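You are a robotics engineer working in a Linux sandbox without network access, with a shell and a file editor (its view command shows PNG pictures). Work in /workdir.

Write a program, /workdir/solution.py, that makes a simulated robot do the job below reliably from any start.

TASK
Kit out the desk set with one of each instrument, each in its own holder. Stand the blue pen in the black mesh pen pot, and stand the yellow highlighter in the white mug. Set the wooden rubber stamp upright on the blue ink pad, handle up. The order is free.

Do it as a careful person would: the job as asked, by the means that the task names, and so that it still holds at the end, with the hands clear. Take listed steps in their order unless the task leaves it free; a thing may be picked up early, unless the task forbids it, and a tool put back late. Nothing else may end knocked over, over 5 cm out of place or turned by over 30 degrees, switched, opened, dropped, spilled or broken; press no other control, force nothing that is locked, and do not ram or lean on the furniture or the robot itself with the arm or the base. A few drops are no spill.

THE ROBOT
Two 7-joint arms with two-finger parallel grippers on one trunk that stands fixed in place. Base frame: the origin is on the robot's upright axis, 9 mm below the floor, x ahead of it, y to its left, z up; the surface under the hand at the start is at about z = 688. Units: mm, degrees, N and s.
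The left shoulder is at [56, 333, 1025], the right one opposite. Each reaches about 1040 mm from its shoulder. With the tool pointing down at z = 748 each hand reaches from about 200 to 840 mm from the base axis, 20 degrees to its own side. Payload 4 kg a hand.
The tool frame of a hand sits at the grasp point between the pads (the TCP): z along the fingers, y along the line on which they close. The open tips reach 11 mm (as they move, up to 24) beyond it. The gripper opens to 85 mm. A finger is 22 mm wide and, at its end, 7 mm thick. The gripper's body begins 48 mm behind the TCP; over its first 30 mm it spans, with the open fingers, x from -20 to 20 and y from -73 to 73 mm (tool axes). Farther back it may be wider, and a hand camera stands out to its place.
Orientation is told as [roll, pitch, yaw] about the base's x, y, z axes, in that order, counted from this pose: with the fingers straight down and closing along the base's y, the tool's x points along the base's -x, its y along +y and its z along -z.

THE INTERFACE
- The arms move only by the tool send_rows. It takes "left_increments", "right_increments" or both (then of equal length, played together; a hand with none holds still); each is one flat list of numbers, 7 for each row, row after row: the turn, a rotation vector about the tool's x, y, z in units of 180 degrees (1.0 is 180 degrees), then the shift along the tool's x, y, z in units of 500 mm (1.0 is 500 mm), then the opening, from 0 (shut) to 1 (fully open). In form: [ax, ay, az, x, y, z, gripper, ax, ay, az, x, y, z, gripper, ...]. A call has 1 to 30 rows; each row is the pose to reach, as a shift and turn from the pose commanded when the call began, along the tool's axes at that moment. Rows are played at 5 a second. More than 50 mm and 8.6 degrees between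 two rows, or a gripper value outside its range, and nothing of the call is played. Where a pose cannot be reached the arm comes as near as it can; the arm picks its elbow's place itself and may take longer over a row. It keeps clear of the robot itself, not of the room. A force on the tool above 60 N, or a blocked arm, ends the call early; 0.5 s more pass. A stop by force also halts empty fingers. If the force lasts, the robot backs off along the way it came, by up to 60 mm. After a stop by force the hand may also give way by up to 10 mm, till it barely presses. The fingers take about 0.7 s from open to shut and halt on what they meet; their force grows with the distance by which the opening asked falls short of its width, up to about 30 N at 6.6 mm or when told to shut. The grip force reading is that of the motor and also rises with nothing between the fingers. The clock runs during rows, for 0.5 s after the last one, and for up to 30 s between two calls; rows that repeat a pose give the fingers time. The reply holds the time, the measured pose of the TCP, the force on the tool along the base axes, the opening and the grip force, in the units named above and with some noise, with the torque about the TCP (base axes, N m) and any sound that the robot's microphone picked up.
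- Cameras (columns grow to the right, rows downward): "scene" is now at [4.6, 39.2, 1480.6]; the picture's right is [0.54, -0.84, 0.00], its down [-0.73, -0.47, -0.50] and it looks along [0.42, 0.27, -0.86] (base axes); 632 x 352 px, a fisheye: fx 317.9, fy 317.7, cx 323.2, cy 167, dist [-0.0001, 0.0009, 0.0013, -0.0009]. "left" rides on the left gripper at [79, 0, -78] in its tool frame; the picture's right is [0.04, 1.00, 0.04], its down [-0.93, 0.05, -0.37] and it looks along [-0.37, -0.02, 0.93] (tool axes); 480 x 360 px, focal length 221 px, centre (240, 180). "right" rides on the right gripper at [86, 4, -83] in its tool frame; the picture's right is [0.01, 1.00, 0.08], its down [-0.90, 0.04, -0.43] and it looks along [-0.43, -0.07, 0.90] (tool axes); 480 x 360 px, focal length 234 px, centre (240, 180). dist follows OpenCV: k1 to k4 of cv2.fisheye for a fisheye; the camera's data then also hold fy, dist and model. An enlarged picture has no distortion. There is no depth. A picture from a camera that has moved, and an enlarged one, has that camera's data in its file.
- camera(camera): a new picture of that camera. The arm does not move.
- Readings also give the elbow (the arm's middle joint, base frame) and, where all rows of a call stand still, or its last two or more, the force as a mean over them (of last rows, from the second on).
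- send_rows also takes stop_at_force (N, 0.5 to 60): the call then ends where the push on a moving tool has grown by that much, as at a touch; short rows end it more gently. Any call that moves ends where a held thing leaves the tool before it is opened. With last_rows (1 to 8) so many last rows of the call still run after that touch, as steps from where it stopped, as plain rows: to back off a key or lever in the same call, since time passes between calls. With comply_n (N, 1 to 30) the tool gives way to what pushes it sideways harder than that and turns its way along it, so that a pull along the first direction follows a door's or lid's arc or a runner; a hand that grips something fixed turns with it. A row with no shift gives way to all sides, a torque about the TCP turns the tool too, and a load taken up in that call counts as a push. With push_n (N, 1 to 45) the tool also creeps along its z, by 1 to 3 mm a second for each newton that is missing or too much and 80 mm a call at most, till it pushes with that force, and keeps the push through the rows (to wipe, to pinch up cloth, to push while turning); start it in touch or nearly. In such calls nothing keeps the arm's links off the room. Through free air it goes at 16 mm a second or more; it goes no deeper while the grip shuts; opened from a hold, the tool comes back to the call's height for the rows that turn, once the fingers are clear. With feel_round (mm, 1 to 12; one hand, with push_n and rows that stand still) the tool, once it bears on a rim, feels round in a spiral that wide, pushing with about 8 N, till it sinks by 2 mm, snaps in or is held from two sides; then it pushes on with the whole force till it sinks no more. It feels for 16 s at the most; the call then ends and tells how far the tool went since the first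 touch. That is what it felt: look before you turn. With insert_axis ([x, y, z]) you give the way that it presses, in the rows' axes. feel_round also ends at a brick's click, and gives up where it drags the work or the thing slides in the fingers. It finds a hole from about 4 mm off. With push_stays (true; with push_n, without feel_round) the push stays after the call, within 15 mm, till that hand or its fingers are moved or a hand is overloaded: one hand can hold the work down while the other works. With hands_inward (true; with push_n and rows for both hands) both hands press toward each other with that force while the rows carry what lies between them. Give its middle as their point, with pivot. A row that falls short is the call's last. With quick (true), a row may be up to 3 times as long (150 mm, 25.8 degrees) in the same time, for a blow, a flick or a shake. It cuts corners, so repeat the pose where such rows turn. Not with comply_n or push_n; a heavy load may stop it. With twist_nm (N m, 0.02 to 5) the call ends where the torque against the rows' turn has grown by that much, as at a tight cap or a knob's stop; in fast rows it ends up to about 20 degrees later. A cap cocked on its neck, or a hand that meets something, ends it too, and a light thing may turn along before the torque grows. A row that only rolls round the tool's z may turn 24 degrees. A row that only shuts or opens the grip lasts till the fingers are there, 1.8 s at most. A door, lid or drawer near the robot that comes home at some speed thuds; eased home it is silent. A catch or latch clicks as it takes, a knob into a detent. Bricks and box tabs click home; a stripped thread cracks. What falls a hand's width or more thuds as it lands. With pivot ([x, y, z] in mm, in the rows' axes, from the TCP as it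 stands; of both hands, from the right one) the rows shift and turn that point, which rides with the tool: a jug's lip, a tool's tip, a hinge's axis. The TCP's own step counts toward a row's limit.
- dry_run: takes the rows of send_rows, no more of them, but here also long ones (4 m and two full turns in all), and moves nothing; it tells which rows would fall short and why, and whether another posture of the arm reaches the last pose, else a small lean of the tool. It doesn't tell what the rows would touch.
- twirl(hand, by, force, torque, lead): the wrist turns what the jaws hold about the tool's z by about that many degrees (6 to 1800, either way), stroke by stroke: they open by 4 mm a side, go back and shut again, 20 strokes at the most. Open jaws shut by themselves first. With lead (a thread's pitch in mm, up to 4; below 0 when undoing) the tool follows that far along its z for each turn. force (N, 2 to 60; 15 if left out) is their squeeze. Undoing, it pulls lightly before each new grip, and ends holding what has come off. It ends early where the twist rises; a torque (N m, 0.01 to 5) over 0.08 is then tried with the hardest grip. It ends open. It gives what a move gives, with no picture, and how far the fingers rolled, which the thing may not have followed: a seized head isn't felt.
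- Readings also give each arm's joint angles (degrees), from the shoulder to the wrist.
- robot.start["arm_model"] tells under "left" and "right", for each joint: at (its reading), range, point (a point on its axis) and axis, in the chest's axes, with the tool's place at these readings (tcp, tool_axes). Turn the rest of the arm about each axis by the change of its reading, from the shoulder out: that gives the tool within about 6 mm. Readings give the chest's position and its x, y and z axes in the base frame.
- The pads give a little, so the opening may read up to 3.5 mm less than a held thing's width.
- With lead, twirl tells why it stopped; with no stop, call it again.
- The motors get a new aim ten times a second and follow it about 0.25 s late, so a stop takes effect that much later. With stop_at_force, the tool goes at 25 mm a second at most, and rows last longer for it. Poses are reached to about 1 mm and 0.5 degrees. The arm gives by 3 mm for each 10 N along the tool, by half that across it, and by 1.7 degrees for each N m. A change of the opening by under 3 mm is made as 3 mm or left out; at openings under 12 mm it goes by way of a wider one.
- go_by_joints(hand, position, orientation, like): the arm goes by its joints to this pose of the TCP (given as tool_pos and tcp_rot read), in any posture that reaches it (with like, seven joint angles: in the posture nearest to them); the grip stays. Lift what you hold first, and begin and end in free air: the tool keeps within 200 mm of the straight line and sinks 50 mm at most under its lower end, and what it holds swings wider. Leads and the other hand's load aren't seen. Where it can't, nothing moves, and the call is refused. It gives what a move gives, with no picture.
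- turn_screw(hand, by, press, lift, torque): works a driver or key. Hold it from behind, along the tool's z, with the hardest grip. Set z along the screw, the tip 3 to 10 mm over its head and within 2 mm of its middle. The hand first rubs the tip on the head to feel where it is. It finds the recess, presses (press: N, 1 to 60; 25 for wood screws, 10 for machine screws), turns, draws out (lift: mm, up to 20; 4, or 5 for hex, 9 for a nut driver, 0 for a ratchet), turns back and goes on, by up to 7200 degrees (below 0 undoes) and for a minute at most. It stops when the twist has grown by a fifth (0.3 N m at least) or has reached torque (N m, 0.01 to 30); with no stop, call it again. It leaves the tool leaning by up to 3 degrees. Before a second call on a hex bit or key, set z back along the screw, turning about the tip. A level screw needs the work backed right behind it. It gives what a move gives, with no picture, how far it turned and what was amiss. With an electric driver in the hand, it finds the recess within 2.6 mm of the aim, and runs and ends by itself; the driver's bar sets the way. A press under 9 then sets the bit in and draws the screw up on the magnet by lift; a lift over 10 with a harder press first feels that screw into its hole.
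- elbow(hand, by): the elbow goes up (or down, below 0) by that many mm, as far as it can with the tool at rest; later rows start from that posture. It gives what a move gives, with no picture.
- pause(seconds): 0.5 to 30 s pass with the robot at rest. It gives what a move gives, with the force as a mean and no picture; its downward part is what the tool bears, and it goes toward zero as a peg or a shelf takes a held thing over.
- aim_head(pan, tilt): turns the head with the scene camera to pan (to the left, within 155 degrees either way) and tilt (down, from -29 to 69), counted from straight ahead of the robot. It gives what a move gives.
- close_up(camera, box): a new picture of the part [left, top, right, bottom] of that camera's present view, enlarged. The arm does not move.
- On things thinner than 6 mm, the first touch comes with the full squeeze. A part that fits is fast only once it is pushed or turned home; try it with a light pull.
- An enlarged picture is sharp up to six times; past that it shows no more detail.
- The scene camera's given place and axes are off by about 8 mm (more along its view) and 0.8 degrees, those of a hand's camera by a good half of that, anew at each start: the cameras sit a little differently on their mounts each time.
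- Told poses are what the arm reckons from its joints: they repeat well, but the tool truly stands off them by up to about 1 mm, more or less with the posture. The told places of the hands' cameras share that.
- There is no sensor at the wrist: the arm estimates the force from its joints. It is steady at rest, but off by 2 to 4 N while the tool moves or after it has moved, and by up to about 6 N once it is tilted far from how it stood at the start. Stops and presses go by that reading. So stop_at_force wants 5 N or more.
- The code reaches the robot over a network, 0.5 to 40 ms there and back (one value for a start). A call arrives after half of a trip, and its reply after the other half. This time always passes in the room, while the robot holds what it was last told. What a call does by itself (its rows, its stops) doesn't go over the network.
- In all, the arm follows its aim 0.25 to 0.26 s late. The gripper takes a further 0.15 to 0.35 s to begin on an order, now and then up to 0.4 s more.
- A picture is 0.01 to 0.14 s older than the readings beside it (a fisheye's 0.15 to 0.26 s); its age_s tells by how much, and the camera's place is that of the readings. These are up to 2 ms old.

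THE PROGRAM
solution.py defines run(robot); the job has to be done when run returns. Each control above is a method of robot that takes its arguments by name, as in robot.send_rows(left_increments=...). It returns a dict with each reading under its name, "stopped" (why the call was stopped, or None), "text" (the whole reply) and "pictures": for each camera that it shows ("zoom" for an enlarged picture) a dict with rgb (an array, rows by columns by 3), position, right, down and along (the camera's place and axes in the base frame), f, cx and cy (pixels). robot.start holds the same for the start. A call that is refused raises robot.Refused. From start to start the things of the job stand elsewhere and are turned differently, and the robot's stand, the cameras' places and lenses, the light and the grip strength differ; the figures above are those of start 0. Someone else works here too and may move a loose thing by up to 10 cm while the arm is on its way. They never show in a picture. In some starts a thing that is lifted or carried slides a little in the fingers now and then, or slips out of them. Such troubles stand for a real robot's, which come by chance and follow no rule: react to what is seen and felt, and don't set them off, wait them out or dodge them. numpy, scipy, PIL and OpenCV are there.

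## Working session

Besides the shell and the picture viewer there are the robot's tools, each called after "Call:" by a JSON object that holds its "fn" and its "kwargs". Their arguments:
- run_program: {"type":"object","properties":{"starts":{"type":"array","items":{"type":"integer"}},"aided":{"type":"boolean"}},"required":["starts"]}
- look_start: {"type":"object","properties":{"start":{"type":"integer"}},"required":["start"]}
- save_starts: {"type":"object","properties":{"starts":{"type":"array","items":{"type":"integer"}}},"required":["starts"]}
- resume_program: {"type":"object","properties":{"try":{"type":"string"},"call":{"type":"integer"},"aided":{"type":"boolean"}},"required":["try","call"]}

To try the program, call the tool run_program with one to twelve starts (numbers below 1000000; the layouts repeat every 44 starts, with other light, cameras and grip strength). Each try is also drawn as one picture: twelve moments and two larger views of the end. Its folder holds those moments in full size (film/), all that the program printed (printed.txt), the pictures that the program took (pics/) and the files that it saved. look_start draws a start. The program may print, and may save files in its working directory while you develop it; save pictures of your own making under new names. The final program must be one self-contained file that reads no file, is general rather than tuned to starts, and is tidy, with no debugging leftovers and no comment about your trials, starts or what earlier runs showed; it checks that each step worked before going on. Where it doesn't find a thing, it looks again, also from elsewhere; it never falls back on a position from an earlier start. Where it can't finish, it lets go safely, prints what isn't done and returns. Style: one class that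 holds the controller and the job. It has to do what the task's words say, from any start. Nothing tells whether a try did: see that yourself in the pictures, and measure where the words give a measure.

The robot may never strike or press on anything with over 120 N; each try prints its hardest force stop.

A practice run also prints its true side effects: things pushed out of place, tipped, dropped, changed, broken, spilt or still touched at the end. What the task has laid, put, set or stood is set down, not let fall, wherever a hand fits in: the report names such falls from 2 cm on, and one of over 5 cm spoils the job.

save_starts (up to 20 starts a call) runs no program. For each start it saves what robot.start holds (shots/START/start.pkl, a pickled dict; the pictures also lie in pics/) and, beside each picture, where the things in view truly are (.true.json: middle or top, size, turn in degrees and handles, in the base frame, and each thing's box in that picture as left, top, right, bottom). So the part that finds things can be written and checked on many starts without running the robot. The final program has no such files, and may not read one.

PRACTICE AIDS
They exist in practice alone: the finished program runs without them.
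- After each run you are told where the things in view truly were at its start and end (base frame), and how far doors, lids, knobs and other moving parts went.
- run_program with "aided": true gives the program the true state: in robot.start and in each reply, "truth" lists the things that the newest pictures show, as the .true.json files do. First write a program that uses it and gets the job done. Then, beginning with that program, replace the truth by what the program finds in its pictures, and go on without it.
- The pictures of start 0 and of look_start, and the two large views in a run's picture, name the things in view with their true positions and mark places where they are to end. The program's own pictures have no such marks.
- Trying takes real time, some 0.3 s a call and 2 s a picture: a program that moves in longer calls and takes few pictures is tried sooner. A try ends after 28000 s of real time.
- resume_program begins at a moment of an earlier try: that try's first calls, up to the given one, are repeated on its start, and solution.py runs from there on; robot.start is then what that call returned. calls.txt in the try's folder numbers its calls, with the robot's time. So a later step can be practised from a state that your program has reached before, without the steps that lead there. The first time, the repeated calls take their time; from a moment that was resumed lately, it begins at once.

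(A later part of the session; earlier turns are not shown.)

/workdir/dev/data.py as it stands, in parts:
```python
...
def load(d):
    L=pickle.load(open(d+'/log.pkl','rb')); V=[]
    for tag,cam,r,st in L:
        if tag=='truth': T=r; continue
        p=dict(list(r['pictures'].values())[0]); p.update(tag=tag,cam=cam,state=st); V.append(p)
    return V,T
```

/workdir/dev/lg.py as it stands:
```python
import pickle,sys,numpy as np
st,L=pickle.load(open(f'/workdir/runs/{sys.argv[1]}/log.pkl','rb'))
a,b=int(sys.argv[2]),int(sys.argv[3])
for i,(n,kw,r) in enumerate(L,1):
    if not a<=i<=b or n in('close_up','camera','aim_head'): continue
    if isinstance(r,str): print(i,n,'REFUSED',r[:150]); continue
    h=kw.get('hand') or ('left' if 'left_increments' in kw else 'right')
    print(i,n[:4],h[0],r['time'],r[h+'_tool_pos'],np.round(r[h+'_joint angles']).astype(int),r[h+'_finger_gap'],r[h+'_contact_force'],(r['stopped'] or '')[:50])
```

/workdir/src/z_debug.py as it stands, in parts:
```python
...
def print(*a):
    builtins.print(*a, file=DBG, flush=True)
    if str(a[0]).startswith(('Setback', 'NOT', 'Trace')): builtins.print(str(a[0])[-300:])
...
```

Call:
{"fn": "run_program", "kwargs": {"starts": [1,2,3,4,5,6,7,8], "aided": true}}

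```text
start 1: the program ran to its end; ended at 520 s after 435 calls; force stops 0; side effects: none; picture: runs/015_start1/film.png
truly, at the start (base frame, mm): pen middle [482.0, 376.0, 704.0], turned -40.0 degrees; pen pot middle [503.0, 106.0, 752.0], turned 81.0 degrees; highlighter middle [581.0, -399.0, 707.0], turned 133.0 degrees; mug middle [613.0, 97.0, 749.0], turned 81.0 degrees; rubber stamp middle [666.0, 235.0, 736.0], turned -136.0 degrees; ink pad top [571.0, -66.0, 715.0], turned 81.0 degrees; ink pad middle [539.0, -61.0, 710.0], turned 81.0 degrees; out tray middle [549.0, 8.0, 731.0], turned 171.0 degrees; sponge middle [493.0, 481.0, 714.0]; surface cleaner trigger middle [658.0, 640.0, 917.0], turned to -0.0 degrees (shut 0.0, open 20.0)
truly, at the end (base frame, mm): pen middle [490.0, 90.0, 774.0], turned -127.0 degrees; pen pot middle [503.0, 106.0, 752.0], turned 81.0 degrees; highlighter middle [615.0, 78.0, 763.0], turned 158.0 degrees; mug middle [613.0, 97.0, 749.0], turned 81.0 degrees; rubber stamp middle [568.0, -63.0, 753.0], turned -99.0 degrees; ink pad top [571.0, -66.0, 715.0], turned 81.0 degrees; surface cleaner trigger middle [658.0, 640.0, 917.0], turned to -0.0 degrees (shut 0.0, open 20.0)
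truly, parts that move: surface cleaner trigger turns from 0 (shut) to 20 (open) degrees: -0 at the start, -0 to -0 on the way, -0 at the end; right stationery cupboard door turns from 0 (shut) to 108 (open) degrees: 0 at the start, 0 to 0 on the way, 0 at the end; left stationery cupboard door turns from 0 (shut) to 108 (open) degrees: 0 at the start, 0 to 0 on the way, 0 at the end
Setback: it found no way there; nothing moved

start 2: the program ran to its end; ended at 338 s after 315 calls; force stops 0; side effects: none; picture: runs/015_start2/film.png
truly, at the start (base frame, mm): pen middle [479.0, 365.0, 781.0], turned 139.0 degrees; pen pot middle [493.0, 13.0, 831.0], turned 94.0 degrees; highlighter middle [496.0, -377.0, 784.0], turned -44.0 degrees; mug middle [612.0, 30.0, 830.0], turned 94.0 degrees; rubber stamp middle [663.0, 198.0, 817.0], turned 148.0 degrees; ink pad top [610.0, -153.0, 796.0], turned 94.0 degrees; out tray middle [565.0, -80.0, 811.0], turned -176.0 degrees; ink pad middle [571.0, -156.0, 789.0], turned 94.0 degrees
truly, at the end (base frame, mm): pen middle [489.0, 8.0, 845.0], turned 69.0 degrees; pen pot middle [492.0, 13.0, 831.0], turned 94.0 degrees; highlighter middle [617.0, 15.0, 846.0], turned -137.0 degrees; mug middle [612.0, 30.0, 830.0], turned 94.0 degrees; rubber stamp middle [609.0, -155.0, 838.0], turned 93.0 degrees; ink pad top [610.0, -153.0, 796.0], turned 94.0 degrees; surface cleaner trigger middle [503.0, 768.0, 1018.0], turned to -0.0 degrees (shut 0.0, open 20.0); surface cleaner middle [522.0, 733.0, 921.0], turned -61.0 degrees; sponge middle [344.0, 581.0, 793.0]
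truly, parts that move: surface cleaner trigger turns from 0 (shut) to 20 (open) degrees: -0 at the start, -0 to -0 on the way, -0 at the end; right stationery cupboard door turns from 0 (shut) to 108 (open) degrees: 0 at the start, 0 to 0 on the way, 0 at the end

start 3: the program ran to its end; ended at 994 s after 701 calls; force stops 0; side effects: none; picture: runs/015_start3/film.png
truly, at the start (base frame, mm): pen middle [486.0, 99.0, 767.0], turned -139.0 degrees; pen pot middle [440.0, -261.0, 818.0], turned 68.0 degrees; highlighter middle [557.0, -688.0, 771.0], turned 139.0 degrees; mug middle [550.0, -298.0, 815.0], turned 68.0 degrees; rubber stamp middle [658.0, -79.0, 803.0], turned -90.0 degrees; ink pad top [470.0, -455.0, 780.0], turned 68.0 degrees; ink pad middle [434.0, -441.0, 774.0], turned 68.0 degrees; out tray middle [462.0, -373.0, 796.0], turned 158.0 degrees
truly, at the end (base frame, mm): pen middle [438.0, -266.0, 832.0], turned 70.0 degrees; pen pot middle [440.0, -261.0, 818.0], turned 68.0 degrees; highlighter middle [548.0, -331.0, 835.0], turned -75.0 degrees; mug middle [550.0, -298.0, 815.0], turned 68.0 degrees; rubber stamp middle [471.0, -457.0, 821.0], turned 68.0 degrees; ink pad top [470.0, -455.0, 780.0], turned 68.0 degrees; surface cleaner trigger middle [563.0, 585.0, 998.0], turned to -0.0 degrees (shut 0.0, open 20.0); surface cleaner middle [540.0, 554.0, 903.0], turned -128.0 degrees
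truly, parts that move: surface cleaner trigger turns from 0 (shut) to 20 (open) degrees: -0 at the start, -0 to -0 on the way, -0 at the end; middle stationery cupboard door turns from 0 (shut) to 108 (open) degrees: 0 at the start, 0 to 0 on the way, 0 at the end
Setback: the stamp is not between the fingers
Setback: there is no way to set the stamp down as it is held
Setback: the pen is not between the fingers
Setback: the pen is not between the fingers
Setback: the pen is not between the fingers
Setback: the pen is not between the fingers

start 4: the program ran to its end; ended at 373 s after 353 calls; force stops 0; side effects: none; picture: runs/015_start4/film.png
truly, at the start (base frame, mm): pen middle [655.0, 304.0, 766.0], turned -28.0 degrees; pen pot middle [604.0, 19.0, 817.0], turned 83.0 degrees; highlighter middle [410.0, -505.0, 769.0], turned 130.0 degrees; mug middle [727.0, 10.0, 811.0], turned 83.0 degrees; rubber stamp middle [840.0, 422.0, 801.0], turned 84.0 degrees; ink pad top [684.0, -171.0, 780.0], turned 83.0 degrees
truly, at the end (base frame, mm): pen middle [608.0, 19.0, 831.0], turned -161.0 degrees; pen pot middle [604.0, 19.0, 817.0], turned 83.0 degrees; highlighter middle [727.0, -11.0, 826.0], turned -73.0 degrees; mug middle [727.0, 10.0, 811.0], turned 83.0 degrees; rubber stamp middle [682.0, -174.0, 821.0], turned 83.0 degrees; ink pad top [685.0, -171.0, 780.0], turned 83.0 degrees; surface cleaner trigger middle [650.0, 670.0, 997.0], turned to -0.0 degrees (shut 0.0, open 20.0); surface cleaner middle [642.0, 632.0, 902.0], turned -101.0 degrees; magazine file middle [595.0, -695.0, 915.0], turned -108.0 degrees
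truly, parts that move: surface cleaner trigger turns from 0 (shut) to 20 (open) degrees: -0 at the start, -0 to -0 on the way, -0 at the end; right stationery cupboard door turns from 0 (shut) to 108 (open) degrees: 0 at the start, 0 to 0 on the way, 0 at the end

start 5: the program ran to its end; ended at 557 s after 436 calls; force stops 0; side effects: none; picture: runs/015_start5/film.png
truly, at the start (base frame, mm): pen middle [553.0, 285.0, 708.0], turned 157.0 degrees; pen pot middle [398.0, 33.0, 754.0], turned 99.0 degrees; highlighter middle [459.0, -315.0, 712.0], turned -169.0 degrees; mug middle [509.0, 58.0, 755.0], turned 99.0 degrees; rubber stamp middle [326.0, 368.0, 741.0], turned 120.0 degrees; ink pad top [518.0, -115.0, 720.0], turned 99.0 degrees; out tray middle [474.0, -49.0, 737.0], turned -171.0 degrees; ink pad middle [485.0, -120.0, 715.0], turned 99.0 degrees; surface cleaner trigger middle [470.0, 638.0, 920.0], turned to -0.0 degrees (shut 0.0, open 20.0); sponge middle [352.0, 474.0, 719.0]; surface cleaner middle [496.0, 614.0, 833.0], turned -43.0 degrees
truly, at the end (base frame, mm): pen middle [416.0, 46.0, 775.0], turned 42.0 degrees; pen pot middle [398.0, 34.0, 754.0], turned 99.0 degrees; highlighter middle [525.0, 34.0, 773.0], turned -30.0 degrees; mug middle [509.0, 58.0, 755.0], turned 99.0 degrees; rubber stamp middle [517.0, -115.0, 757.0], turned 100.0 degrees; ink pad top [518.0, -115.0, 720.0], turned 99.0 degrees; surface cleaner trigger middle [470.0, 638.0, 920.0], turned to -0.0 degrees (shut 0.0, open 20.0)
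truly, parts that move: surface cleaner trigger turns from 0 (shut) to 20 (open) degrees: -0 at the start, -0 to -0 on the way, -0 at the end; left stationery cupboard door turns from 0 (shut) to 108 (open) degrees: 0 at the start, 0 to 0 on the way, 0 at the end; right stationery cupboard door turns from 0 (shut) to 108 (open) degrees: 0 at the start, 0 to 0 on the way, 0 at the end
Setback: the highlighter is no longer where it was
Setback: the pen is not between the fingers
Setback: the pen is not between the fingers

start 6: the program ran to its end; ended at 435 s after 379 calls; force stops 0; side effects: none; picture: runs/015_start6/film.png
truly, at the start (base frame, mm): pen middle [468.0, 173.0, 694.0], turned -166.0 degrees; pen pot middle [497.0, -21.0, 739.0], turned 90.0 degrees; highlighter middle [453.0, -355.0, 697.0], turned -173.0 degrees; mug middle [598.0, -14.0, 736.0], turned 93.0 degrees; rubber stamp middle [613.0, 189.0, 726.0], turned 86.0 degrees; ink pad top [585.0, -171.0, 706.0], turned 90.0 degrees; out tray middle [552.0, -106.0, 719.0], turned -180.0 degrees; ink pad middle [552.0, -171.0, 700.0], turned 90.0 degrees
truly, at the end (base frame, mm): pen middle [508.0, -34.0, 759.0], turned -45.0 degrees; pen pot middle [496.0, -21.0, 739.0], turned 90.0 degrees; highlighter middle [602.0, -34.0, 749.0], turned -35.0 degrees; mug middle [598.0, -15.0, 736.0], turned 93.0 degrees; rubber stamp middle [584.0, -169.0, 743.0], turned 90.0 degrees; ink pad top [585.0, -171.0, 706.0], turned 90.0 degrees; surface cleaner trigger middle [587.0, 512.0, 904.0], turned to -0.0 degrees (shut 0.0, open 20.0)
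truly, parts that move: surface cleaner trigger turns from 0 (shut) to 20 (open) degrees: -0 at the start, -0 to -0 on the way, -0 at the end; right stationery cupboard door turns from 0 (shut) to 108 (open) degrees: 0 at the start, 0 to 0 on the way, 0 at the end; middle stationery cupboard door turns from 0 (shut) to 108 (open) degrees: 0 at the start, 0 to 0 on the way, 0 at the end; left stationery cupboard door turns from 0 (shut) to 108 (open) degrees: 0 at the start, 0 to 0 on the way, 0 at the end

start 7: the program ran to its end; ended at 1015 s after 664 calls; force stops 0; side effects: none; picture: runs/015_start7/film.png
truly, at the start (base frame, mm): pen middle [337.0, 248.0, 685.0], turned 167.0 degrees; pen pot middle [363.0, 63.0, 729.0], turned 93.0 degrees; highlighter middle [347.0, -280.0, 688.0], turned 176.0 degrees; mug middle [468.0, 71.0, 727.0], turned 91.0 degrees; rubber stamp middle [457.0, 235.0, 717.0], turned 110.0 degrees; ink pad top [457.0, -89.0, 697.0], turned 91.0 degrees
truly, at the end (base frame, mm): pen middle [378.0, 56.0, 748.0], turned 151.0 degrees; pen pot middle [363.0, 63.0, 729.0], turned 93.0 degrees; highlighter middle [347.0, -280.0, 688.0], turned 176.0 degrees; mug middle [468.0, 71.0, 727.0], turned 91.0 degrees; rubber stamp middle [458.0, -88.0, 733.0], turned 89.0 degrees; ink pad top [457.0, -89.0, 697.0], turned 91.0 degrees
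truly, parts that move: surface cleaner trigger turns from 0 (shut) to 20 (open) degrees: -0 at the start, -0 to -0 on the way, -0 at the end; middle stationery cupboard door turns from 0 (shut) to 108 (open) degrees: 0 at the start, 0 to 0 on the way, 0 at the end
Setback: no hand can get at the highlighter
Setback: no hand can get at the highlighter
Setback: no hand can get at the highlighter
Setback: the pen is no longer where it was
Setback: no hand can get at the highlighter
Setback: no hand can get at the highlighter
Setback: no hand can get at the highlighter
Setback: no hand can get at the highlighter
Setback: no hand can get at the highlighter
Setback: no hand can get at the highlighter
NOT DONE: highlighter to the mug

start 8: the program ran to its end; ended at 340 s after 318 calls; force stops 0; side effects: none; picture: runs/015_start8/film.png
truly, at the start (base frame, mm): pen middle [422.0, 311.0, 682.0], turned 171.0 degrees; pen pot middle [452.0, 143.0, 727.0], turned 92.0 degrees; highlighter middle [431.0, -192.0, 686.0], turned 172.0 degrees; mug middle [556.0, 154.0, 725.0], turned 95.0 degrees; rubber stamp middle [576.0, 338.0, 714.0], turned 87.0 degrees; ink pad top [549.0, -5.0, 695.0], turned 92.0 degrees
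truly, at the end (base frame, mm): pen middle [449.0, 162.0, 747.0], turned 107.0 degrees; pen pot middle [452.0, 144.0, 727.0], turned 92.0 degrees; highlighter middle [560.0, 141.0, 738.0], turned 46.0 degrees; mug middle [556.0, 154.0, 725.0], turned 95.0 degrees; rubber stamp middle [550.0, -4.0, 731.0], turned 90.0 degrees; ink pad top [549.0, -5.0, 695.0], turned 92.0 degrees
truly, parts that move: surface cleaner trigger turns from 0 (shut) to 20 (open) degrees: -0 at the start, -0 to -0 on the way, -0 at the end; right stationery cupboard door turns from 0 (shut) to 108 (open) degrees: 0 at the start, 0 to 0 on the way, 0 at the end; middle stationery cupboard door turns from 0 (shut) to 108 (open) degrees: 0 at the start, 0 to 0 on the way, 0 at the end; left stationery cupboard door turns from 0 (shut) to 108 (open) degrees: 0 at the start, 0 to 0 on the way, 0 at the end
```

```bash
cd /workdir; for k in 3 5; do grep -v -e "follow" -e "posture" -e find_cup -e survey runs/015_start$k/dbg.txt | cut -c1-175 | sed 's/([0-9.]*s)//; s/  */ /g' | tail -n +4; echo; done; grep -B3 -A3 Setback runs/015_start1/dbg.txt | cut -c1-170
```

```text
#113 t95 plan stamp right cost 13.9 gripcost 1.7 pitch 20 open 54 aside False q [ 31. 46. 0. 68. 21. 58. 109.]
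#124 t120 descend 0.3 F [-0.4, -0.4, 1.2] False
 #127 send_rows STOP stopped in row 9 (right hand): the held thing left the tool; the commanded pose is now the measured one
Setback: the stamp is not between the fingers
#159 t183 find_loose stamp [577.1 -99.4 773.7] yaw -102 zz 0.06 sz 81 m 0.86 ERR [ 0.1 -1.4 -4.3] dyaw 0 tilt 89
#159 t183 plan stamp right cost 24.0 gripcost 0.0 pitch 34 open 54 aside False q [ 50. 40. 0. 120. -78. -45. 24.]
#171 t208 descend 0.1 F [-3.3, -2.5, 0.9] True
#175 t213 pick_up gap 32.0 of 32.3 held [37. 0. 70.5]
#180 t215 inspect_hold gap 32.0 held [42.9 0.3 65.7] pitch 44.9 stamp [ 579.7 -100.7 848.1] yaw -100 zz -0.12 sz 81 m 0.87 ERR [ 2.7 -1.7 -4.9] dyaw 2 tilt 89
Setback: there is no way to set the stamp down as it is held
#187 t219 inspect_hold gap 32.0 held [42.8 0.2 65.6] pitch 45.1 stamp [ 579.5 -100.8 848.2] yaw -100 zz -0.12 sz 81 m 0.87 ERR [ 2.5 -1.8 -4.8] dyaw 2 tilt 89
#196 t231 inspect_hold gap 32.0 held [45.6 1.7 63. ] pitch 48.3 stamp [568.2 -54.2 875.7] yaw 64 zz 1.00 sz 81 m 0.86 ERR [ 4.2 -1.2 -1.3] dyaw -0 tilt 8
#202 t234 inspect_hold gap 32.0 held [45.7 1.5 62.2] pitch 50.1 stamp [569.7 -55.1 854.2] yaw 61 zz 1.00 sz 81 m 0.88 ERR [ 4.7 -2.1 -0.8] dyaw 1 tilt 11
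#205 t241 descend 2.9 F [-3.3, -2.5, 1.3] True
#207 t245 let_go 
#241 t313 find_loose stamp [576.6 -60.4 800.7] yaw 59 zz 1.00 sz 81 m 0.93 ERR [-0.4 -1.4 -2.3] dyaw 0 tilt 0
#241 t313 plan stamp right cost 10.5 gripcost 0.0 pitch -0 open 54 aside False q [27. 44. 0. 68. -0. 68. 3.]
#252 t332 descend 0.6 F [-1.8, 0.3, 1.4] False
#255 t337 pick_up gap 32.0 of 32.3 held [ 1.4 0. 69.7]
#260 t338 inspect_hold gap 32.0 held [ 0.2 1.7 74.8] pitch -2.6 stamp [579.2 -60. 869.9] yaw 57 zz 1.00 sz 81 m 0.85 ERR [ 2.2 -2. -7.1] dyaw -2 tilt 0
#270 t348 inspect_hold gap 32.0 held [ 0.6 2.8 70.1] pitch -2.7 stamp [ 469.8 -456.1 897.4] yaw 69 zz 1.00 sz 81 m 0.85 ERR [ 1.8 -0.1 -3.6] dyaw 0 tilt 6
#281 t352 inspect_hold gap 32.3 held [ 0.7 2.7 69.7] pitch -2.6 stamp [ 468.7 -455.4 870.8] yaw 68 zz 1.00 sz 81 m 0.86 ERR [ 1.7 0.6 -3.2] dyaw -0 tilt 4
#289 t361 descend 0.6 F [-0.8, 0.0, 3.3] True
#291 t365 let_go 
#296 t366 find_on_pad NONE['left', 'right', 'scene']
#299 t372 plan highlighter right cost 33.5 gripcost 4.1 pitch 70 open 38 aside False q [-34. 34. 0. 100. 5. 26. -11.]
#309 t389 descend -0.7 F [-1.3, -2.1, 1.2] True
#313 t394 pick_up gap 17.3 of 16.5 held [34.9 -0. 34.5]
#318 t395 inspect_hold gap 17.3 held [34.7 0.1 33.5] pitch 66.0 highlighter [ 555.8 -689.5 843.7] yaw 139 zz 1.00 sz 123 m 0.92 ERR [-0.2 -0.5 0.7] dyaw -0 tilt 4
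#327 t404 inspect_hold gap 17.3 held [34.7 -0.2 33.6] pitch 66.7 highlighter [ 544. -321.9 963.7] yaw -74 zz 0.22 sz 123 m 0.89 ERR [0. 0.1 0.7] dyaw 1 tilt 78
#337 t409 inspect_hold gap 17.3 held [34.9 -0.1 33.4] pitch 66.2 highlighter [ 544.7 -321.1 940.6] yaw -74 zz 0.20 sz 123 m 0.89 ERR [-0.3 -0.1 0.6] dyaw 1 tilt 79
#347 t422 descend 10.0 F [-1.1, -3.2, -1.1] True
#349 t426 let_go 
#354 t427 find_in_cup highlighter [ 547.2 -331.7 835.7] yaw -75 zz 0.34 sz 123 m 0.87 ERR [-0.8 -0.7 0.7] dyaw -0 tilt 70['left', 'right', 'scene']
#357 t435 plan pen left cost 20.2 gripcost 2.4 pitch 56 open 32 aside False q [ 56. 37. 0. 103. 44. 53. -128.]
#372 t466 descend -1.0 F [-0.5, -0.3, 1.9] True
#376 t471 pick_up gap 9.5 of 10.3 held [30.6 -0. 48.8]
#381 t473 inspect_hold gap 9.5 held [28.9 -0. 49. ] pitch 56.1 pen [485.3 97.4 839.2] yaw -139 zz 1.00 sz 152 m 0.83 ERR [ 0.3 -1.6 -2.8] dyaw 0 tilt 0
 #383 go_by_joints STOP stopped (left hand): the held thing left the tool; the commanded pose is now the measured one
Setback: the pen is not between the fingers
#423 t557 find_loose pen [508.2 54.9 765.5] yaw -128 zz 1.00 sz 152 m 0.86 ERR [ 1.2 -2.1 -0.5] dyaw 0 tilt 36
#423 t557 plan pen left cost 19.3 gripcost 1.5 pitch 49 open 32 aside False q [ 59. 49. 0. 81. 40. 72. -131.]
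#438 t588 descend -1.0 F [-0.2, 1.4, 2.2] True
#442 t594 pick_up gap 9.5 of 10.3 held [27.7 0. 53.7]
#447 t595 inspect_hold gap 9.5 held [25.9 -0.1 55.5] pitch 47.6 pen [509. 57.8 837.5] yaw -127 zz 1.00 sz 152 m 0.83 ERR [ 1. -0.2 -3.5] dyaw 0 tilt 36
 #449 go_by_joints STOP stopped (left hand): the held thing left the tool; the commanded pose is now the measured one
Setback: the pen is not between the fingers
#489 t676 find_loose pen [506.9 -24.3 765.5] yaw -116 zz 1.00 sz 152 m 0.82 ERR [-1.1 -1.3 -2.5] dyaw 0 tilt 126
#489 t676 plan pen left cost 20.0 gripcost 1.8 pitch 63 open 32 aside False q [ 18. 46. 0. 79. -30. 63. 113.]
#502 t699 descend -0.7 F [0.8, 0.6, 4.5] True
 #506 send_rows STOP stopped in row 8 (left hand): the held thing left the tool; the commanded pose is now the measured one
Setback: the pen is not between the fingers
#520 t721 find_in_cup highlighter [ 548. -331.9 833. ] yaw -78 zz 0.32 sz 123 m 0.89 ERR [-0. -0.9 -2. ] dyaw -3 tilt 70['left', 'right', 'scene']
#542 t758 find_on_pad stamp [ 470.7 -457.7 820.9] yaw 69 zz 1.00 sz 81 m 0.67 ERR [-0.3 -0.7 -0.1] dyaw 1 tilt 0['right', 'right', 'left', 'left']
#569 t809 find_loose pen [505.3 -14.6 765.5] yaw -113 zz 1.00 sz 152 m 0.84 ERR [ 0.3 -2.6 -0.5] dyaw -0 tilt 54
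#569 t809 plan pen left cost 20.3 gripcost 2.6 pitch 70 open 32 aside False q [ 21. 43. 0. 82. -24. 58. 105.]
#582 t832 descend -0.7 F [0.3, 0.8, 3.6] True
 #586 send_rows STOP stopped in row 7 (left hand): the held thing left the tool; the commanded pose is now the measured one
Setback: the pen is not between the fingers
#622 t905 find_loose pen [512.6 -15.9 765.5] yaw -114 zz 1.00 sz 152 m 0.85 ERR [ 0.6 -1.9 -1.5] dyaw -1 tilt 0
#622 t905 plan pen left cost 20.2 gripcost 2.6 pitch 70 open 32 aside False q [ 21. 44. 0. 80. -23. 60. 105.]
#635 t927 descend -0.9 F [-1.7, 0.1, 6.8] True
#639 t932 pick_up gap 12.9 of 10.3 held [43.3 0. 40.8]
#644 t933 inspect_hold gap 12.9 held [43.2 -1.2 40.5] pitch 70.1 pen [513.1 -16.1 840.5] yaw -114 zz 1.00 sz 152 m 0.83 ERR [ 0.1 -2.1 -1.5] dyaw 0 tilt 1
#654 t948 inspect_hold gap 12.9 held [45.7 -2.1 38.9] pitch 69.8 pen [ 438.4 -270.7 981.6] yaw 78 zz 0.20 sz 152 m 0.70 ERR [-0.6 1.3 -2.4] dyaw 0 tilt 78
#664 t952 inspect_hold gap 12.9 held [44.5 -2. 39.7] pitch 70.5 pen [ 438. -275.5 960.2] yaw 74 zz 0.22 sz 152 m 0.74 ERR [-1. 0.5 -1.8] dyaw -1 tilt 77
#671 t965 descend -0.3 F [0.1, 0.9, 5.1] True
#673 t969 let_go 
#678 t970 find_in_cup pen [ 428.2 -289.1 865.6] yaw -110 zz 0.57 sz 152 m 0.83 ERR [ -9.8 -23.1 33.6] dyaw 180 tilt 56['right', 'scene']
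#691 t991 find_on_pad stamp [ 471.3 -457.5 816.8] yaw 69 zz 1.00 sz 81 m 0.66 ERR [ 0.3 -0.5 -4.2] dyaw 1 tilt 0['left', 'right', 'scene']
#696 t992 find_in_cup highlighter [ 548.5 -331.3 833. ] yaw -79 zz 0.31 sz 123 m 0.89 ERR [ 0.5 -0.3 -2. ] dyaw -4 tilt 70['left', 'right', 'scene']
#701 t994 find_in_cup pen [ 436.9 -265.5 830.4] yaw 70 zz 0.57 sz 152 m 0.70 ERR [-1.1 0.5 -1.6] dyaw -0 tilt 56['left', 'right', 'scene']
Done: stamp to the ink pad
Done: highlighter to the mug
Done: pen to the pen pot
calls 701 time 994.0

#118 t112 plan stamp right cost 14.3 gripcost 1.5 pitch -18 open 52 aside False q [66. 59. 0. 50. -9. 55. 28.]
#131 t141 descend -0.0 F [-1.3, -1.5, 0.6] False
#134 t145 pick_up gap 29.2 of 30.3 held [-19. -0. 62.2]
#139 t147 inspect_hold gap 29.2 held [-20.7 0.6 64.7] pitch -17.2 stamp [327.4 369. 812.8] yaw 119 zz 1.00 sz 76 m 0.91 ERR [ 0.4 1. -3.2] dyaw -1 tilt 0
#149 t156 inspect_hold gap 29.2 held [-20.9 -0.2 63.5] pitch -18.0 stamp [ 517.3 -114.2 834. ] yaw 99 zz 1.00 sz 76 m 0.91 ERR [ 0.3 0.8 -2. ] dyaw -0 tilt 1
#160 t161 inspect_hold gap 29.2 held [-20.2 -0.6 62.6] pitch -18.7 stamp [ 517.7 -113.9 811.7] yaw 99 zz 1.00 sz 76 m 0.91 ERR [ 0.7 1.1 -1.3] dyaw -0 tilt 1
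#168 t170 descend -0.9 F [-0.1, -0.3, 0.6] True
#170 t174 let_go 
#175 t175 find_on_pad stamp [ 517.9 -114.1 757. ] yaw 99 zz 1.00 sz 76 m 0.76 ERR [ 0.9 0.9 -0. ] dyaw -1 tilt 0['left', 'right']
#179 t183 plan highlighter left cost 27.4 gripcost 2.4 pitch 56 open 38 aside False q [ 75. 74. 0. 30. 35. 76. -95.]
Setback: the highlighter is no longer where it was
#218 t260 find_loose highlighter [ 527.9 -333.3 711. ] yaw -168 zz 1.00 sz 120 m 0.94 ERR [-0.1 -0.3 -1. ] dyaw 0 tilt 0
#218 t260 plan highlighter right cost 35.2 gripcost 3.2 pitch 63 open 38 aside False q [ -9. 31. 0. 136. 38. -15. -19.]
#228 t279 descend -1.3 F [-0.6, 0.4, 0.9] True
#232 t284 pick_up gap 16.4 of 16.0 held [32.4 -0. 38.5]
#237 t286 inspect_hold gap 16.4 held [32. -0.3 39.1] pitch 63.1 highlighter [ 528.8 -332.8 785.2] yaw -168 zz 1.00 sz 120 m 0.94 ERR [ 0.8 0.2 -1.8] dyaw -0 tilt 0
#247 t296 inspect_hold gap 16.4 held [31.2 -0.2 42.5] pitch 57.8 highlighter [520.5 36.4 899.1] yaw -32 zz 0.12 sz 120 m 0.89 ERR [ 0.5 -0.6 -0.9] dyaw 0 tilt 83
#258 t301 inspect_hold gap 16.4 held [31.4 -0.3 42.3] pitch 57.0 highlighter [517.1 38.3 879.2] yaw -30 zz 0.19 sz 120 m 0.89 ERR [ 1.1 -0.7 -0.8] dyaw -0 tilt 78
#266 t312 descend 2.0 F [-0.9, -0.8, -0.1] True
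#268 t316 let_go 
#273 t317 find_in_cup highlighter [525. 33.3 772.4] yaw -30 zz 0.37 sz 120 m 0.89 ERR [-0. -0.7 -0.6] dyaw 0 tilt 68['left', 'right']
#278 t328 plan pen left cost 26.8 gripcost 2.4 pitch 56 open 31 aside False q [ -8. 35. 0. 135. 43. -26. -13.]
#288 t348 descend -1.0 F [-0.5, -0.5, 2.6] True
 #292 send_rows STOP stopped in row 9 (left hand): the held thing left the tool; the commanded pose is now the measured one
Setback: the pen is not between the fingers
#319 t405 find_loose pen [558.3 287.2 707.5] yaw 157 zz 1.00 sz 132 m 0.92 ERR [ 0.3 -0.8 0.5] dyaw 0 tilt 54
#319 t405 plan pen left cost 26.4 gripcost 2.4 pitch 56 open 31 aside False q [ -8. 35. 0. 134. 43. -25. -13.]
#329 t425 descend -1.3 F [-0.5, -2.5, 3.6] True
 #333 send_rows STOP stopped in row 9 (left hand): the held thing left the tool; the commanded pose is now the measured one
Setback: the pen is not between the fingers
#360 t482 find_loose pen [551.4 290.3 707.5] yaw 156 zz 1.00 sz 132 m 0.91 ERR [ 0.4 -0.7 0.5] dyaw -0 tilt 36
#360 t482 plan pen left cost 26.8 gripcost 2.4 pitch 56 open 31 aside False q [-10. 35. 0. 135. 46. -26. -14.]
#370 t502 descend -1.1 F [0.9, -1.3, 2.7] True
#374 t507 pick_up gap 8.8 of 8.9 held [24.1 0. 44.6]
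#379 t508 inspect_hold gap 8.8 held [24.2 -0. 45.2] pitch 56.0 pen [551.6 290.9 781.4] yaw 156 zz 1.00 sz 132 m 0.93 ERR [ 0.6 -1.1 -0.6] dyaw -0 tilt 36
#389 t520 inspect_hold gap 8.8 held [23.5 -0. 44.2] pitch 59.2 pen [406.1 37.6 905.5] yaw 46 zz 0.26 sz 132 m 0.83 ERR [-0.9 0.6 -0.5] dyaw -1 tilt 80
#400 t524 inspect_hold gap 8.8 held [23. -0.2 45. ] pitch 61.5 pen [403.8 38.1 882.3] yaw 43 zz 0.25 sz 132 m 0.83 ERR [-0.2 1.1 -0.7] dyaw -0 tilt 83
#410 t537 descend 6.1 F [1.1, -1.2, 2.5] True
#412 t541 let_go 
#417 t542 find_in_cup pen [415.4 47.1 773.3] yaw 42 zz 0.36 sz 132 m 0.79 ERR [-0.6 1.1 -1.7] dyaw -0 tilt 74['left', 'right']
#426 t554 find_on_pad stamp [ 518.2 -115.1 758.5] yaw 99 zz 1.00 sz 76 m 0.75 ERR [ 1.2 -0.1 1.5] dyaw -1 tilt 0['left', 'right', 'scene']
#431 t556 find_in_cup highlighter [527.7 32.9 779.1] yaw 149 zz 0.39 sz 120 m 0.90 ERR [ 2.7 -1.1 6.1] dyaw 179 tilt 68['left', 'right', 'scene']
#436 t557 find_in_cup pen [414.2 45.9 769.9] yaw 42 zz 0.35 sz 132 m 0.78 ERR [-1.8 -0.1 -5.1] dyaw -0 tilt 74['left', 'right', 'scene']
Done: stamp to the ink pad
Done: highlighter to the mug
Done: pen to the pen pot
calls 436 time 557.1

#191 t199 follow(0.0s) highlighter [ 581.6 -399.   704.9] yaw 133 zz 1.00 sz 118 m 0.94 ERR [ 0.6 -0.  -2.1] dyaw -0 tilt 0
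#193 t203 pick_up(0.2s) gap 16.4 of 15.8 held [26.1  0.  49.7]
#198 t204 inspect_hold(0.2s) gap 16.4 held [27.9  0.1 48.2] pitch 48.3 highlighter [ 581.5 -399.6  781.4] yaw 132 zz 1.00 sz 118 m 0.92 ERR [ 0.5 -0.6  0.4] dyaw 0 tilt 0
Setback: it found no way there; nothing moved
#206 t211 inspect_hold(0.2s) gap 16.4 held [28.2 -0.3 47.8] pitch 47.8 highlighter [ 584.8 -398.2  948.1] yaw 131 zz 0.96 sz 118 m 0.90 ERR [ 0.8 -0.2  1.1] dyaw 0 tilt 1
#212 t214 inspect_hold(0.2s) gap 16.4 held [28.3  0.3 48. ] pitch 47.5 highlighter [ 524.5 -333.1  779.5] yaw 120 zz 1.00 sz 118 m 0.91 ERR [ 0.5 -1.1  0.5] dyaw 0 tilt 1
#218 t217 inspect_hold(0.2s) gap 16.4 held [28.6 -0.1 47.8] pitch 47.4 highlighter [ 524.8 -331.6  758.9] yaw 120 zz 1.00 sz 118 m 0.91 ERR [ 0.8 -0.6  0.9] dyaw 0 tilt 1
```

```bash
cd /workdir && sed -i "s/r\[h+'_finger_gap'\],/r[h+'_finger_gap'],r[h+'_grasp_force'],/" dev/lg.py; for r in "124 130" "372 386" "441 451" "504 508" "584 588"; do python3 dev/lg.py 015_start3 $r; echo; done; python3 dev/lg.py 015_start5 290 294;  python3 dev/lg.py 015_start5 331 334; python3 dev/lg.py 015_start1 193 202; python3 - <<'E'
import pickle
st,L=pickle.load(open('/workdir/runs/015_start1/log.pkl','rb'))
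print([l[1] for l in L if isinstance(l[2],str)])
st,L=pickle.load(open('/workdir/runs/015_start3/log.pkl','rb'))
print({k:v for k,v in L[505][2].items() if 'right' not in k and 'chest' not in k})
print({k:v for k,v in L[506][2].items() if 'right' not in k and 'chest' not in k and k!='truth'})
E
```

```text
124 send r 119.5 [658.7, -78.8, 829.6] [ 29  50  -3  75  26  46 109] 54.4 0.1 [-0.4, -0.4, 1.2] 
126 send r 121.5 [658.7, -78.7, 829.9] [ 29  50  -3  75  26  46 109] 32.3 41.8 [-0.1, -0.2, 1.4] 
127 send r 123.8 [658.8, -78.6, 905.1] [ 29  44  -3  70  23  55 113] 0.0 20.8 [-1.2, -2.1, 1.6] stopped in row 9 (right hand): the held thing left
128 paus r 125.8 [658.8, -78.6, 905.1] [ 29  44  -3  70  23  55 113] 0.0 21.2 [-1.3, -2.1, 1.9] 
129 go_b l 126.5 [380.6, 500.0, 1220.3] [-68   6   1  92 -52 101 108] 85.3 0.0 [0.0, 0.9, 1.7] 
130 send r 128.9 [658.3, -78.8, 980.1] [ 28  41  -5  63  22  66 117] 0.0 21.8 [-1.6, -1.3, -0.7] 

372 send l 466.4 [447.2, 63.3, 786.4] [  59   46    5  104   47   44 -135] 32.3 0.2 [-0.5, -0.3, 1.9] stopped in row 20 (left hand): the force on the to
373 send l 467.3 [447.3, 63.1, 788.8] [  59   46    5  105   46   44 -135] 32.3 0.0 [0.8, 1.1, 1.0] 
375 send l 469.1 [447.3, 63.0, 788.8] [  59   46    5  104   46   45 -135] 9.5 41.6 [0.5, 0.8, 1.4] 
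376 send l 471.4 [446.6, 63.5, 863.8] [  58   37    3  102   42   53 -126] 9.5 42.1 [-0.9, 1.1, -1.3] 
382 go_b l 475.5 [447.0, 64.2, 1093.3] [  58    5    3  106   42   53 -126] 9.5 41.7 [0.1, 1.1, -1.1] 
383 go_b l 476.9 [445.4, 47.7, 1088.4] [  56    7    3  102   36   53 -124] 0.0 30.4 [-1.0, -0.8, 0.6] stopped (left hand): the held thing left the tool;
384 paus r 478.9 [379.7, -500.4, 1219.8] [-49  -2  -1  82 -23  90  66] 85.3 0.1 [-0.7, -0.2, -0.6] 
385 go_b l 481.1 [445.9, 47.4, 1247.2] [  55   -6    2   96   36   53 -124] 0.0 30.7 [1.0, -0.3, 1.6] 
386 go_b l 484.5 [434.8, 122.4, 1248.5] [ 42 -10   1  93  21  61 -85] 0.0 30.9 [-0.1, 0.6, 2.0] 

441 send l 591.4 [474.9, 12.6, 787.7] [  60   57    3   81   40   65 -136] 9.5 42.5 [-0.1, 0.6, 0.7] 
442 send l 593.7 [475.4, 12.9, 862.6] [  60   50    3   80   38   72 -130] 9.5 41.7 [0.1, -0.5, -0.9] 
448 go_b l 597.2 [475.2, 12.9, 1092.3] [  61   21    4   84   38   72 -130] 9.5 41.9 [-1.6, 1.4, 0.8] 
449 go_b l 598.9 [465.4, -35.5, 1077.5] [  56   24    2   76   25   71 -127] 0.0 31.9 [-0.6, -0.5, 0.6] stopped (left hand): the held thing left the tool;
450 paus r 600.9 [380.0, -499.8, 1220.0] [-43  -3   4  82 -23  90  66] 85.3 0.1 [-1.0, -0.9, -0.7] 
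451 go_b l 602.2 [464.9, -35.8, 1237.4] [  56   12    2   70   25   72 -127] 0.0 31.7 [1.2, 1.6, 0.1] 

505 send l 701.3 [530.9, 26.3, 789.5] [ 16  52  -4  82 -30  53 117] 13.3 41.5 [1.5, 1.4, 2.7] 
506 send l 703.3 [530.8, 27.1, 862.3] [ 16  46  -4  79 -28  61 112] 0.0 33.8 [1.0, 0.9, 1.0] stopped in row 8 (left hand): the held thing left 
507 paus r 705.3 [380.2, -500.1, 1220.0] [-45  -3   2  82 -23  90  65] 85.3 0.1 [-1.6, -0.4, -0.8] 
508 send l 707.6 [530.5, 26.6, 937.1] [ 16  41  -4  74 -26  70 106] 0.0 33.7 [-0.7, 0.8, 1.7] 

585 send l 835.1 [526.0, 35.1, 788.9] [ 19  49  -4  85 -23  48 107] 12.9 41.7 [-0.2, 1.1, 2.2] 
586 send l 836.7 [526.1, 35.2, 846.2] [ 19  44  -4  83 -21  55 104] 0.0 34.0 [0.0, 0.7, 0.9] stopped in row 7 (left hand): the held thing left 
587 paus r 838.7 [379.9, -500.0, 1219.8] [-48  -2   0  82 -23  90  66] 85.3 0.1 [0.1, -0.7, 2.2] 
588 send l 841.0 [526.5, 35.1, 922.0] [ 19  39  -4  78 -19  65 100] 0.0 33.9 [0.6, -0.8, 3.0] 

291 send l 350.8 [511.3, 302.7, 730.8] [ -5  49   5 135  33 -39  -1] 8.8 30.2 [-0.1, -0.3, 1.8] 
292 send l 353.0 [511.4, 303.1, 806.0] [-10  35  -2 135  41 -24 -10] 0.0 22.9 [-0.4, -1.3, 2.1] stopped in row 9 (left hand): the held thing left 
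293 paus r 355.0 [379.8, -499.8, 1219.8] [-59   4   5  87 -44 100 101] 85.2 0.0 [0.7, -2.4, -0.8] 
294 send l 357.3 [511.4, 303.2, 881.4] [-33  25 -32 131  59  -4 -29] 0.0 23.6 [0.0, -1.6, 2.5] 
332 send l 427.9 [516.0, 304.6, 731.2] [ -5  49   5 134  33 -38  -2] 8.8 29.9 [0.2, -2.1, 2.4] 
333 send l 430.0 [515.3, 304.2, 805.8] [-10  35  -3 134  40 -24 -11] 0.0 24.2 [-0.6, 1.3, 1.6] stopped in row 9 (left hand): the held thing left 
334 paus r 432.0 [380.0, -499.9, 1220.3] [-61   4   4  87 -44 100 101] 85.2 0.0 [1.4, -1.3, -0.8] 
193 send r 203.1 [545.7, -361.0, 799.7] [ 21  42   3 122 -85 -35  24] 16.4 55.9 [0.5, -0.4, 1.0] 
199 go_b r 206.5 [544.7, -361.5, 959.7] [ 21  18   4 129 -85 -34  24] 16.4 55.6 [0.4, -1.9, -1.2] 
200 go_by_joints REFUSED it found no way there; nothing moved
201 paus r 208.5 [545.0, -361.2, 959.3] [ 21  18   4 129 -85 -34  24] 16.4 55.4 [0.5, -1.9, -1.2] 
202 go_b l 209.6 [379.9, 499.7, 1220.1] [-57   4   8  87 -44 100 101] 85.2 0.0 [1.2, -0.5, 0.4] 
[{'hand': 'right', 'position': [566.6561131501696, -213.7716808789623, 959.2647239326035], 'orientation': [-41.26350434155639, 6.579104809128421, 106.47784192564994], 'like': [17.01796567176435, 15.356034974455135, 2.1333333333333337, 124.43635690797996, -69.7065526487857, -3.7359144221358207, -15.20118323684871]}]
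{'stopped': 'stopped in row 8 (left hand): the held thing left the tool; the commanded pose is now the measured one', 'time': 703.3, 'left_tool_pos': [530.8, 27.1, 862.3], 'left_tcp_rot': [-0.3, 27.3, 64.5], 'left_contact_force': [1.0, 0.9, 1.0], 'left_moment': [-0.03, 0.15, -0.06], 'left_finger_gap': 0.0, 'left_grasp_force': 33.8, 'left_joint angles': [15.7, 46.0, -4.3, 79.3, -27.7, 61.0, 111.7], 'left_elbow': [351.8, 252.9, 1318.1], "left joints allow a turn about the tool's z of": [120.0, -310.0], 'head pan, tilt': [9.7, 53.7], 'stopped in row 8 (left hand)': 'the held thing left the tool; the commanded pose is now the measured one', 'truth': [{'name': 'pen', 'centre': [505.0, -13.0, 766.0], 'size': [152.0, 13.0, 11.0], 'yaw': -113.0, 'tilt': 57, 'foot_top_z': [758.0, 774.0]}, {'name': 'pen pot', 'centre': [440.0, -261.0, 818.0], 'size': [85.0, 85.0, 105.0], 'yaw': 68.0, 'tilt': 0, 'foot_top_z': [766.0, 871.0]}, {'name': 'highlighter', 'centre': [548.0, -331.0, 835.0], 'size': [126.0, 17.0, 17.0], 'yaw': -75.0, 'tilt': 70, 'foot_top_z': [773.0, 897.0]}, {'name': 'mug', 'centre': [550.0, -298.0, 815.0], 'size': [119.0, 80.0, 98.0], 'yaw': 68.0, 'tilt': 0, 'foot_top_z': [766.0, 864.0], 'handles': [[571.0, -247.0, 823.0]]}, {'name': 'rubber stamp', 'centre': [471.0, -457.0, 821.0], 'size': [65.0, 33.0, 82.0], 'yaw': 68.0, 'tilt': 0, 'foot_top_z': [780.0, 861.0], 'handles': [[471.0, -457.0, 843.0]]}, {'name': 'ink pad', 'top': [470.0, -455.0, 780.0], 'size': [107.0, 62.0], 'yaw': 68.0}, {'name': 'sponge', 'centre': [461.0, 295.0, 779.0], 'corners': [[412.0, 268.0, 765.0], [468.0, 239.0, 780.0], [511.0, 323.0, 792.0], [455.0, 351.0, 765.0]], 'top_z': 795.0}, {'name': 'out tray', 'centre': [462.0, -373.0, 796.0], 'size': [268.0, 363.0, 68.0], 'yaw': 158.0, 'tilt': 0, 'foot_top_z':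 [762.0, 830.0]}], 'pictures': {}}
{'stopped': None, 'time': 705.3, 'left_tool_pos': [531.0, 26.9, 862.5], 'left_tcp_rot': [-0.2, 27.3, 64.5], 'left_contact_force': [0.9, 0.5, 1.2], 'left_mean force': [0.99, 0.47, 1.18], 'left_moment': [-0.06, 0.17, -0.16], 'left_finger_gap': 0.0, 'left_grasp_force': 33.9, 'left_joint angles': [15.7, 46.0, -4.3, 79.2, -27.7, 61.1, 111.7], 'left_elbow': [353.1, 253.0, 1316.8], 'head pan, tilt': [9.7, 53.7], 'pictures': {}}
```

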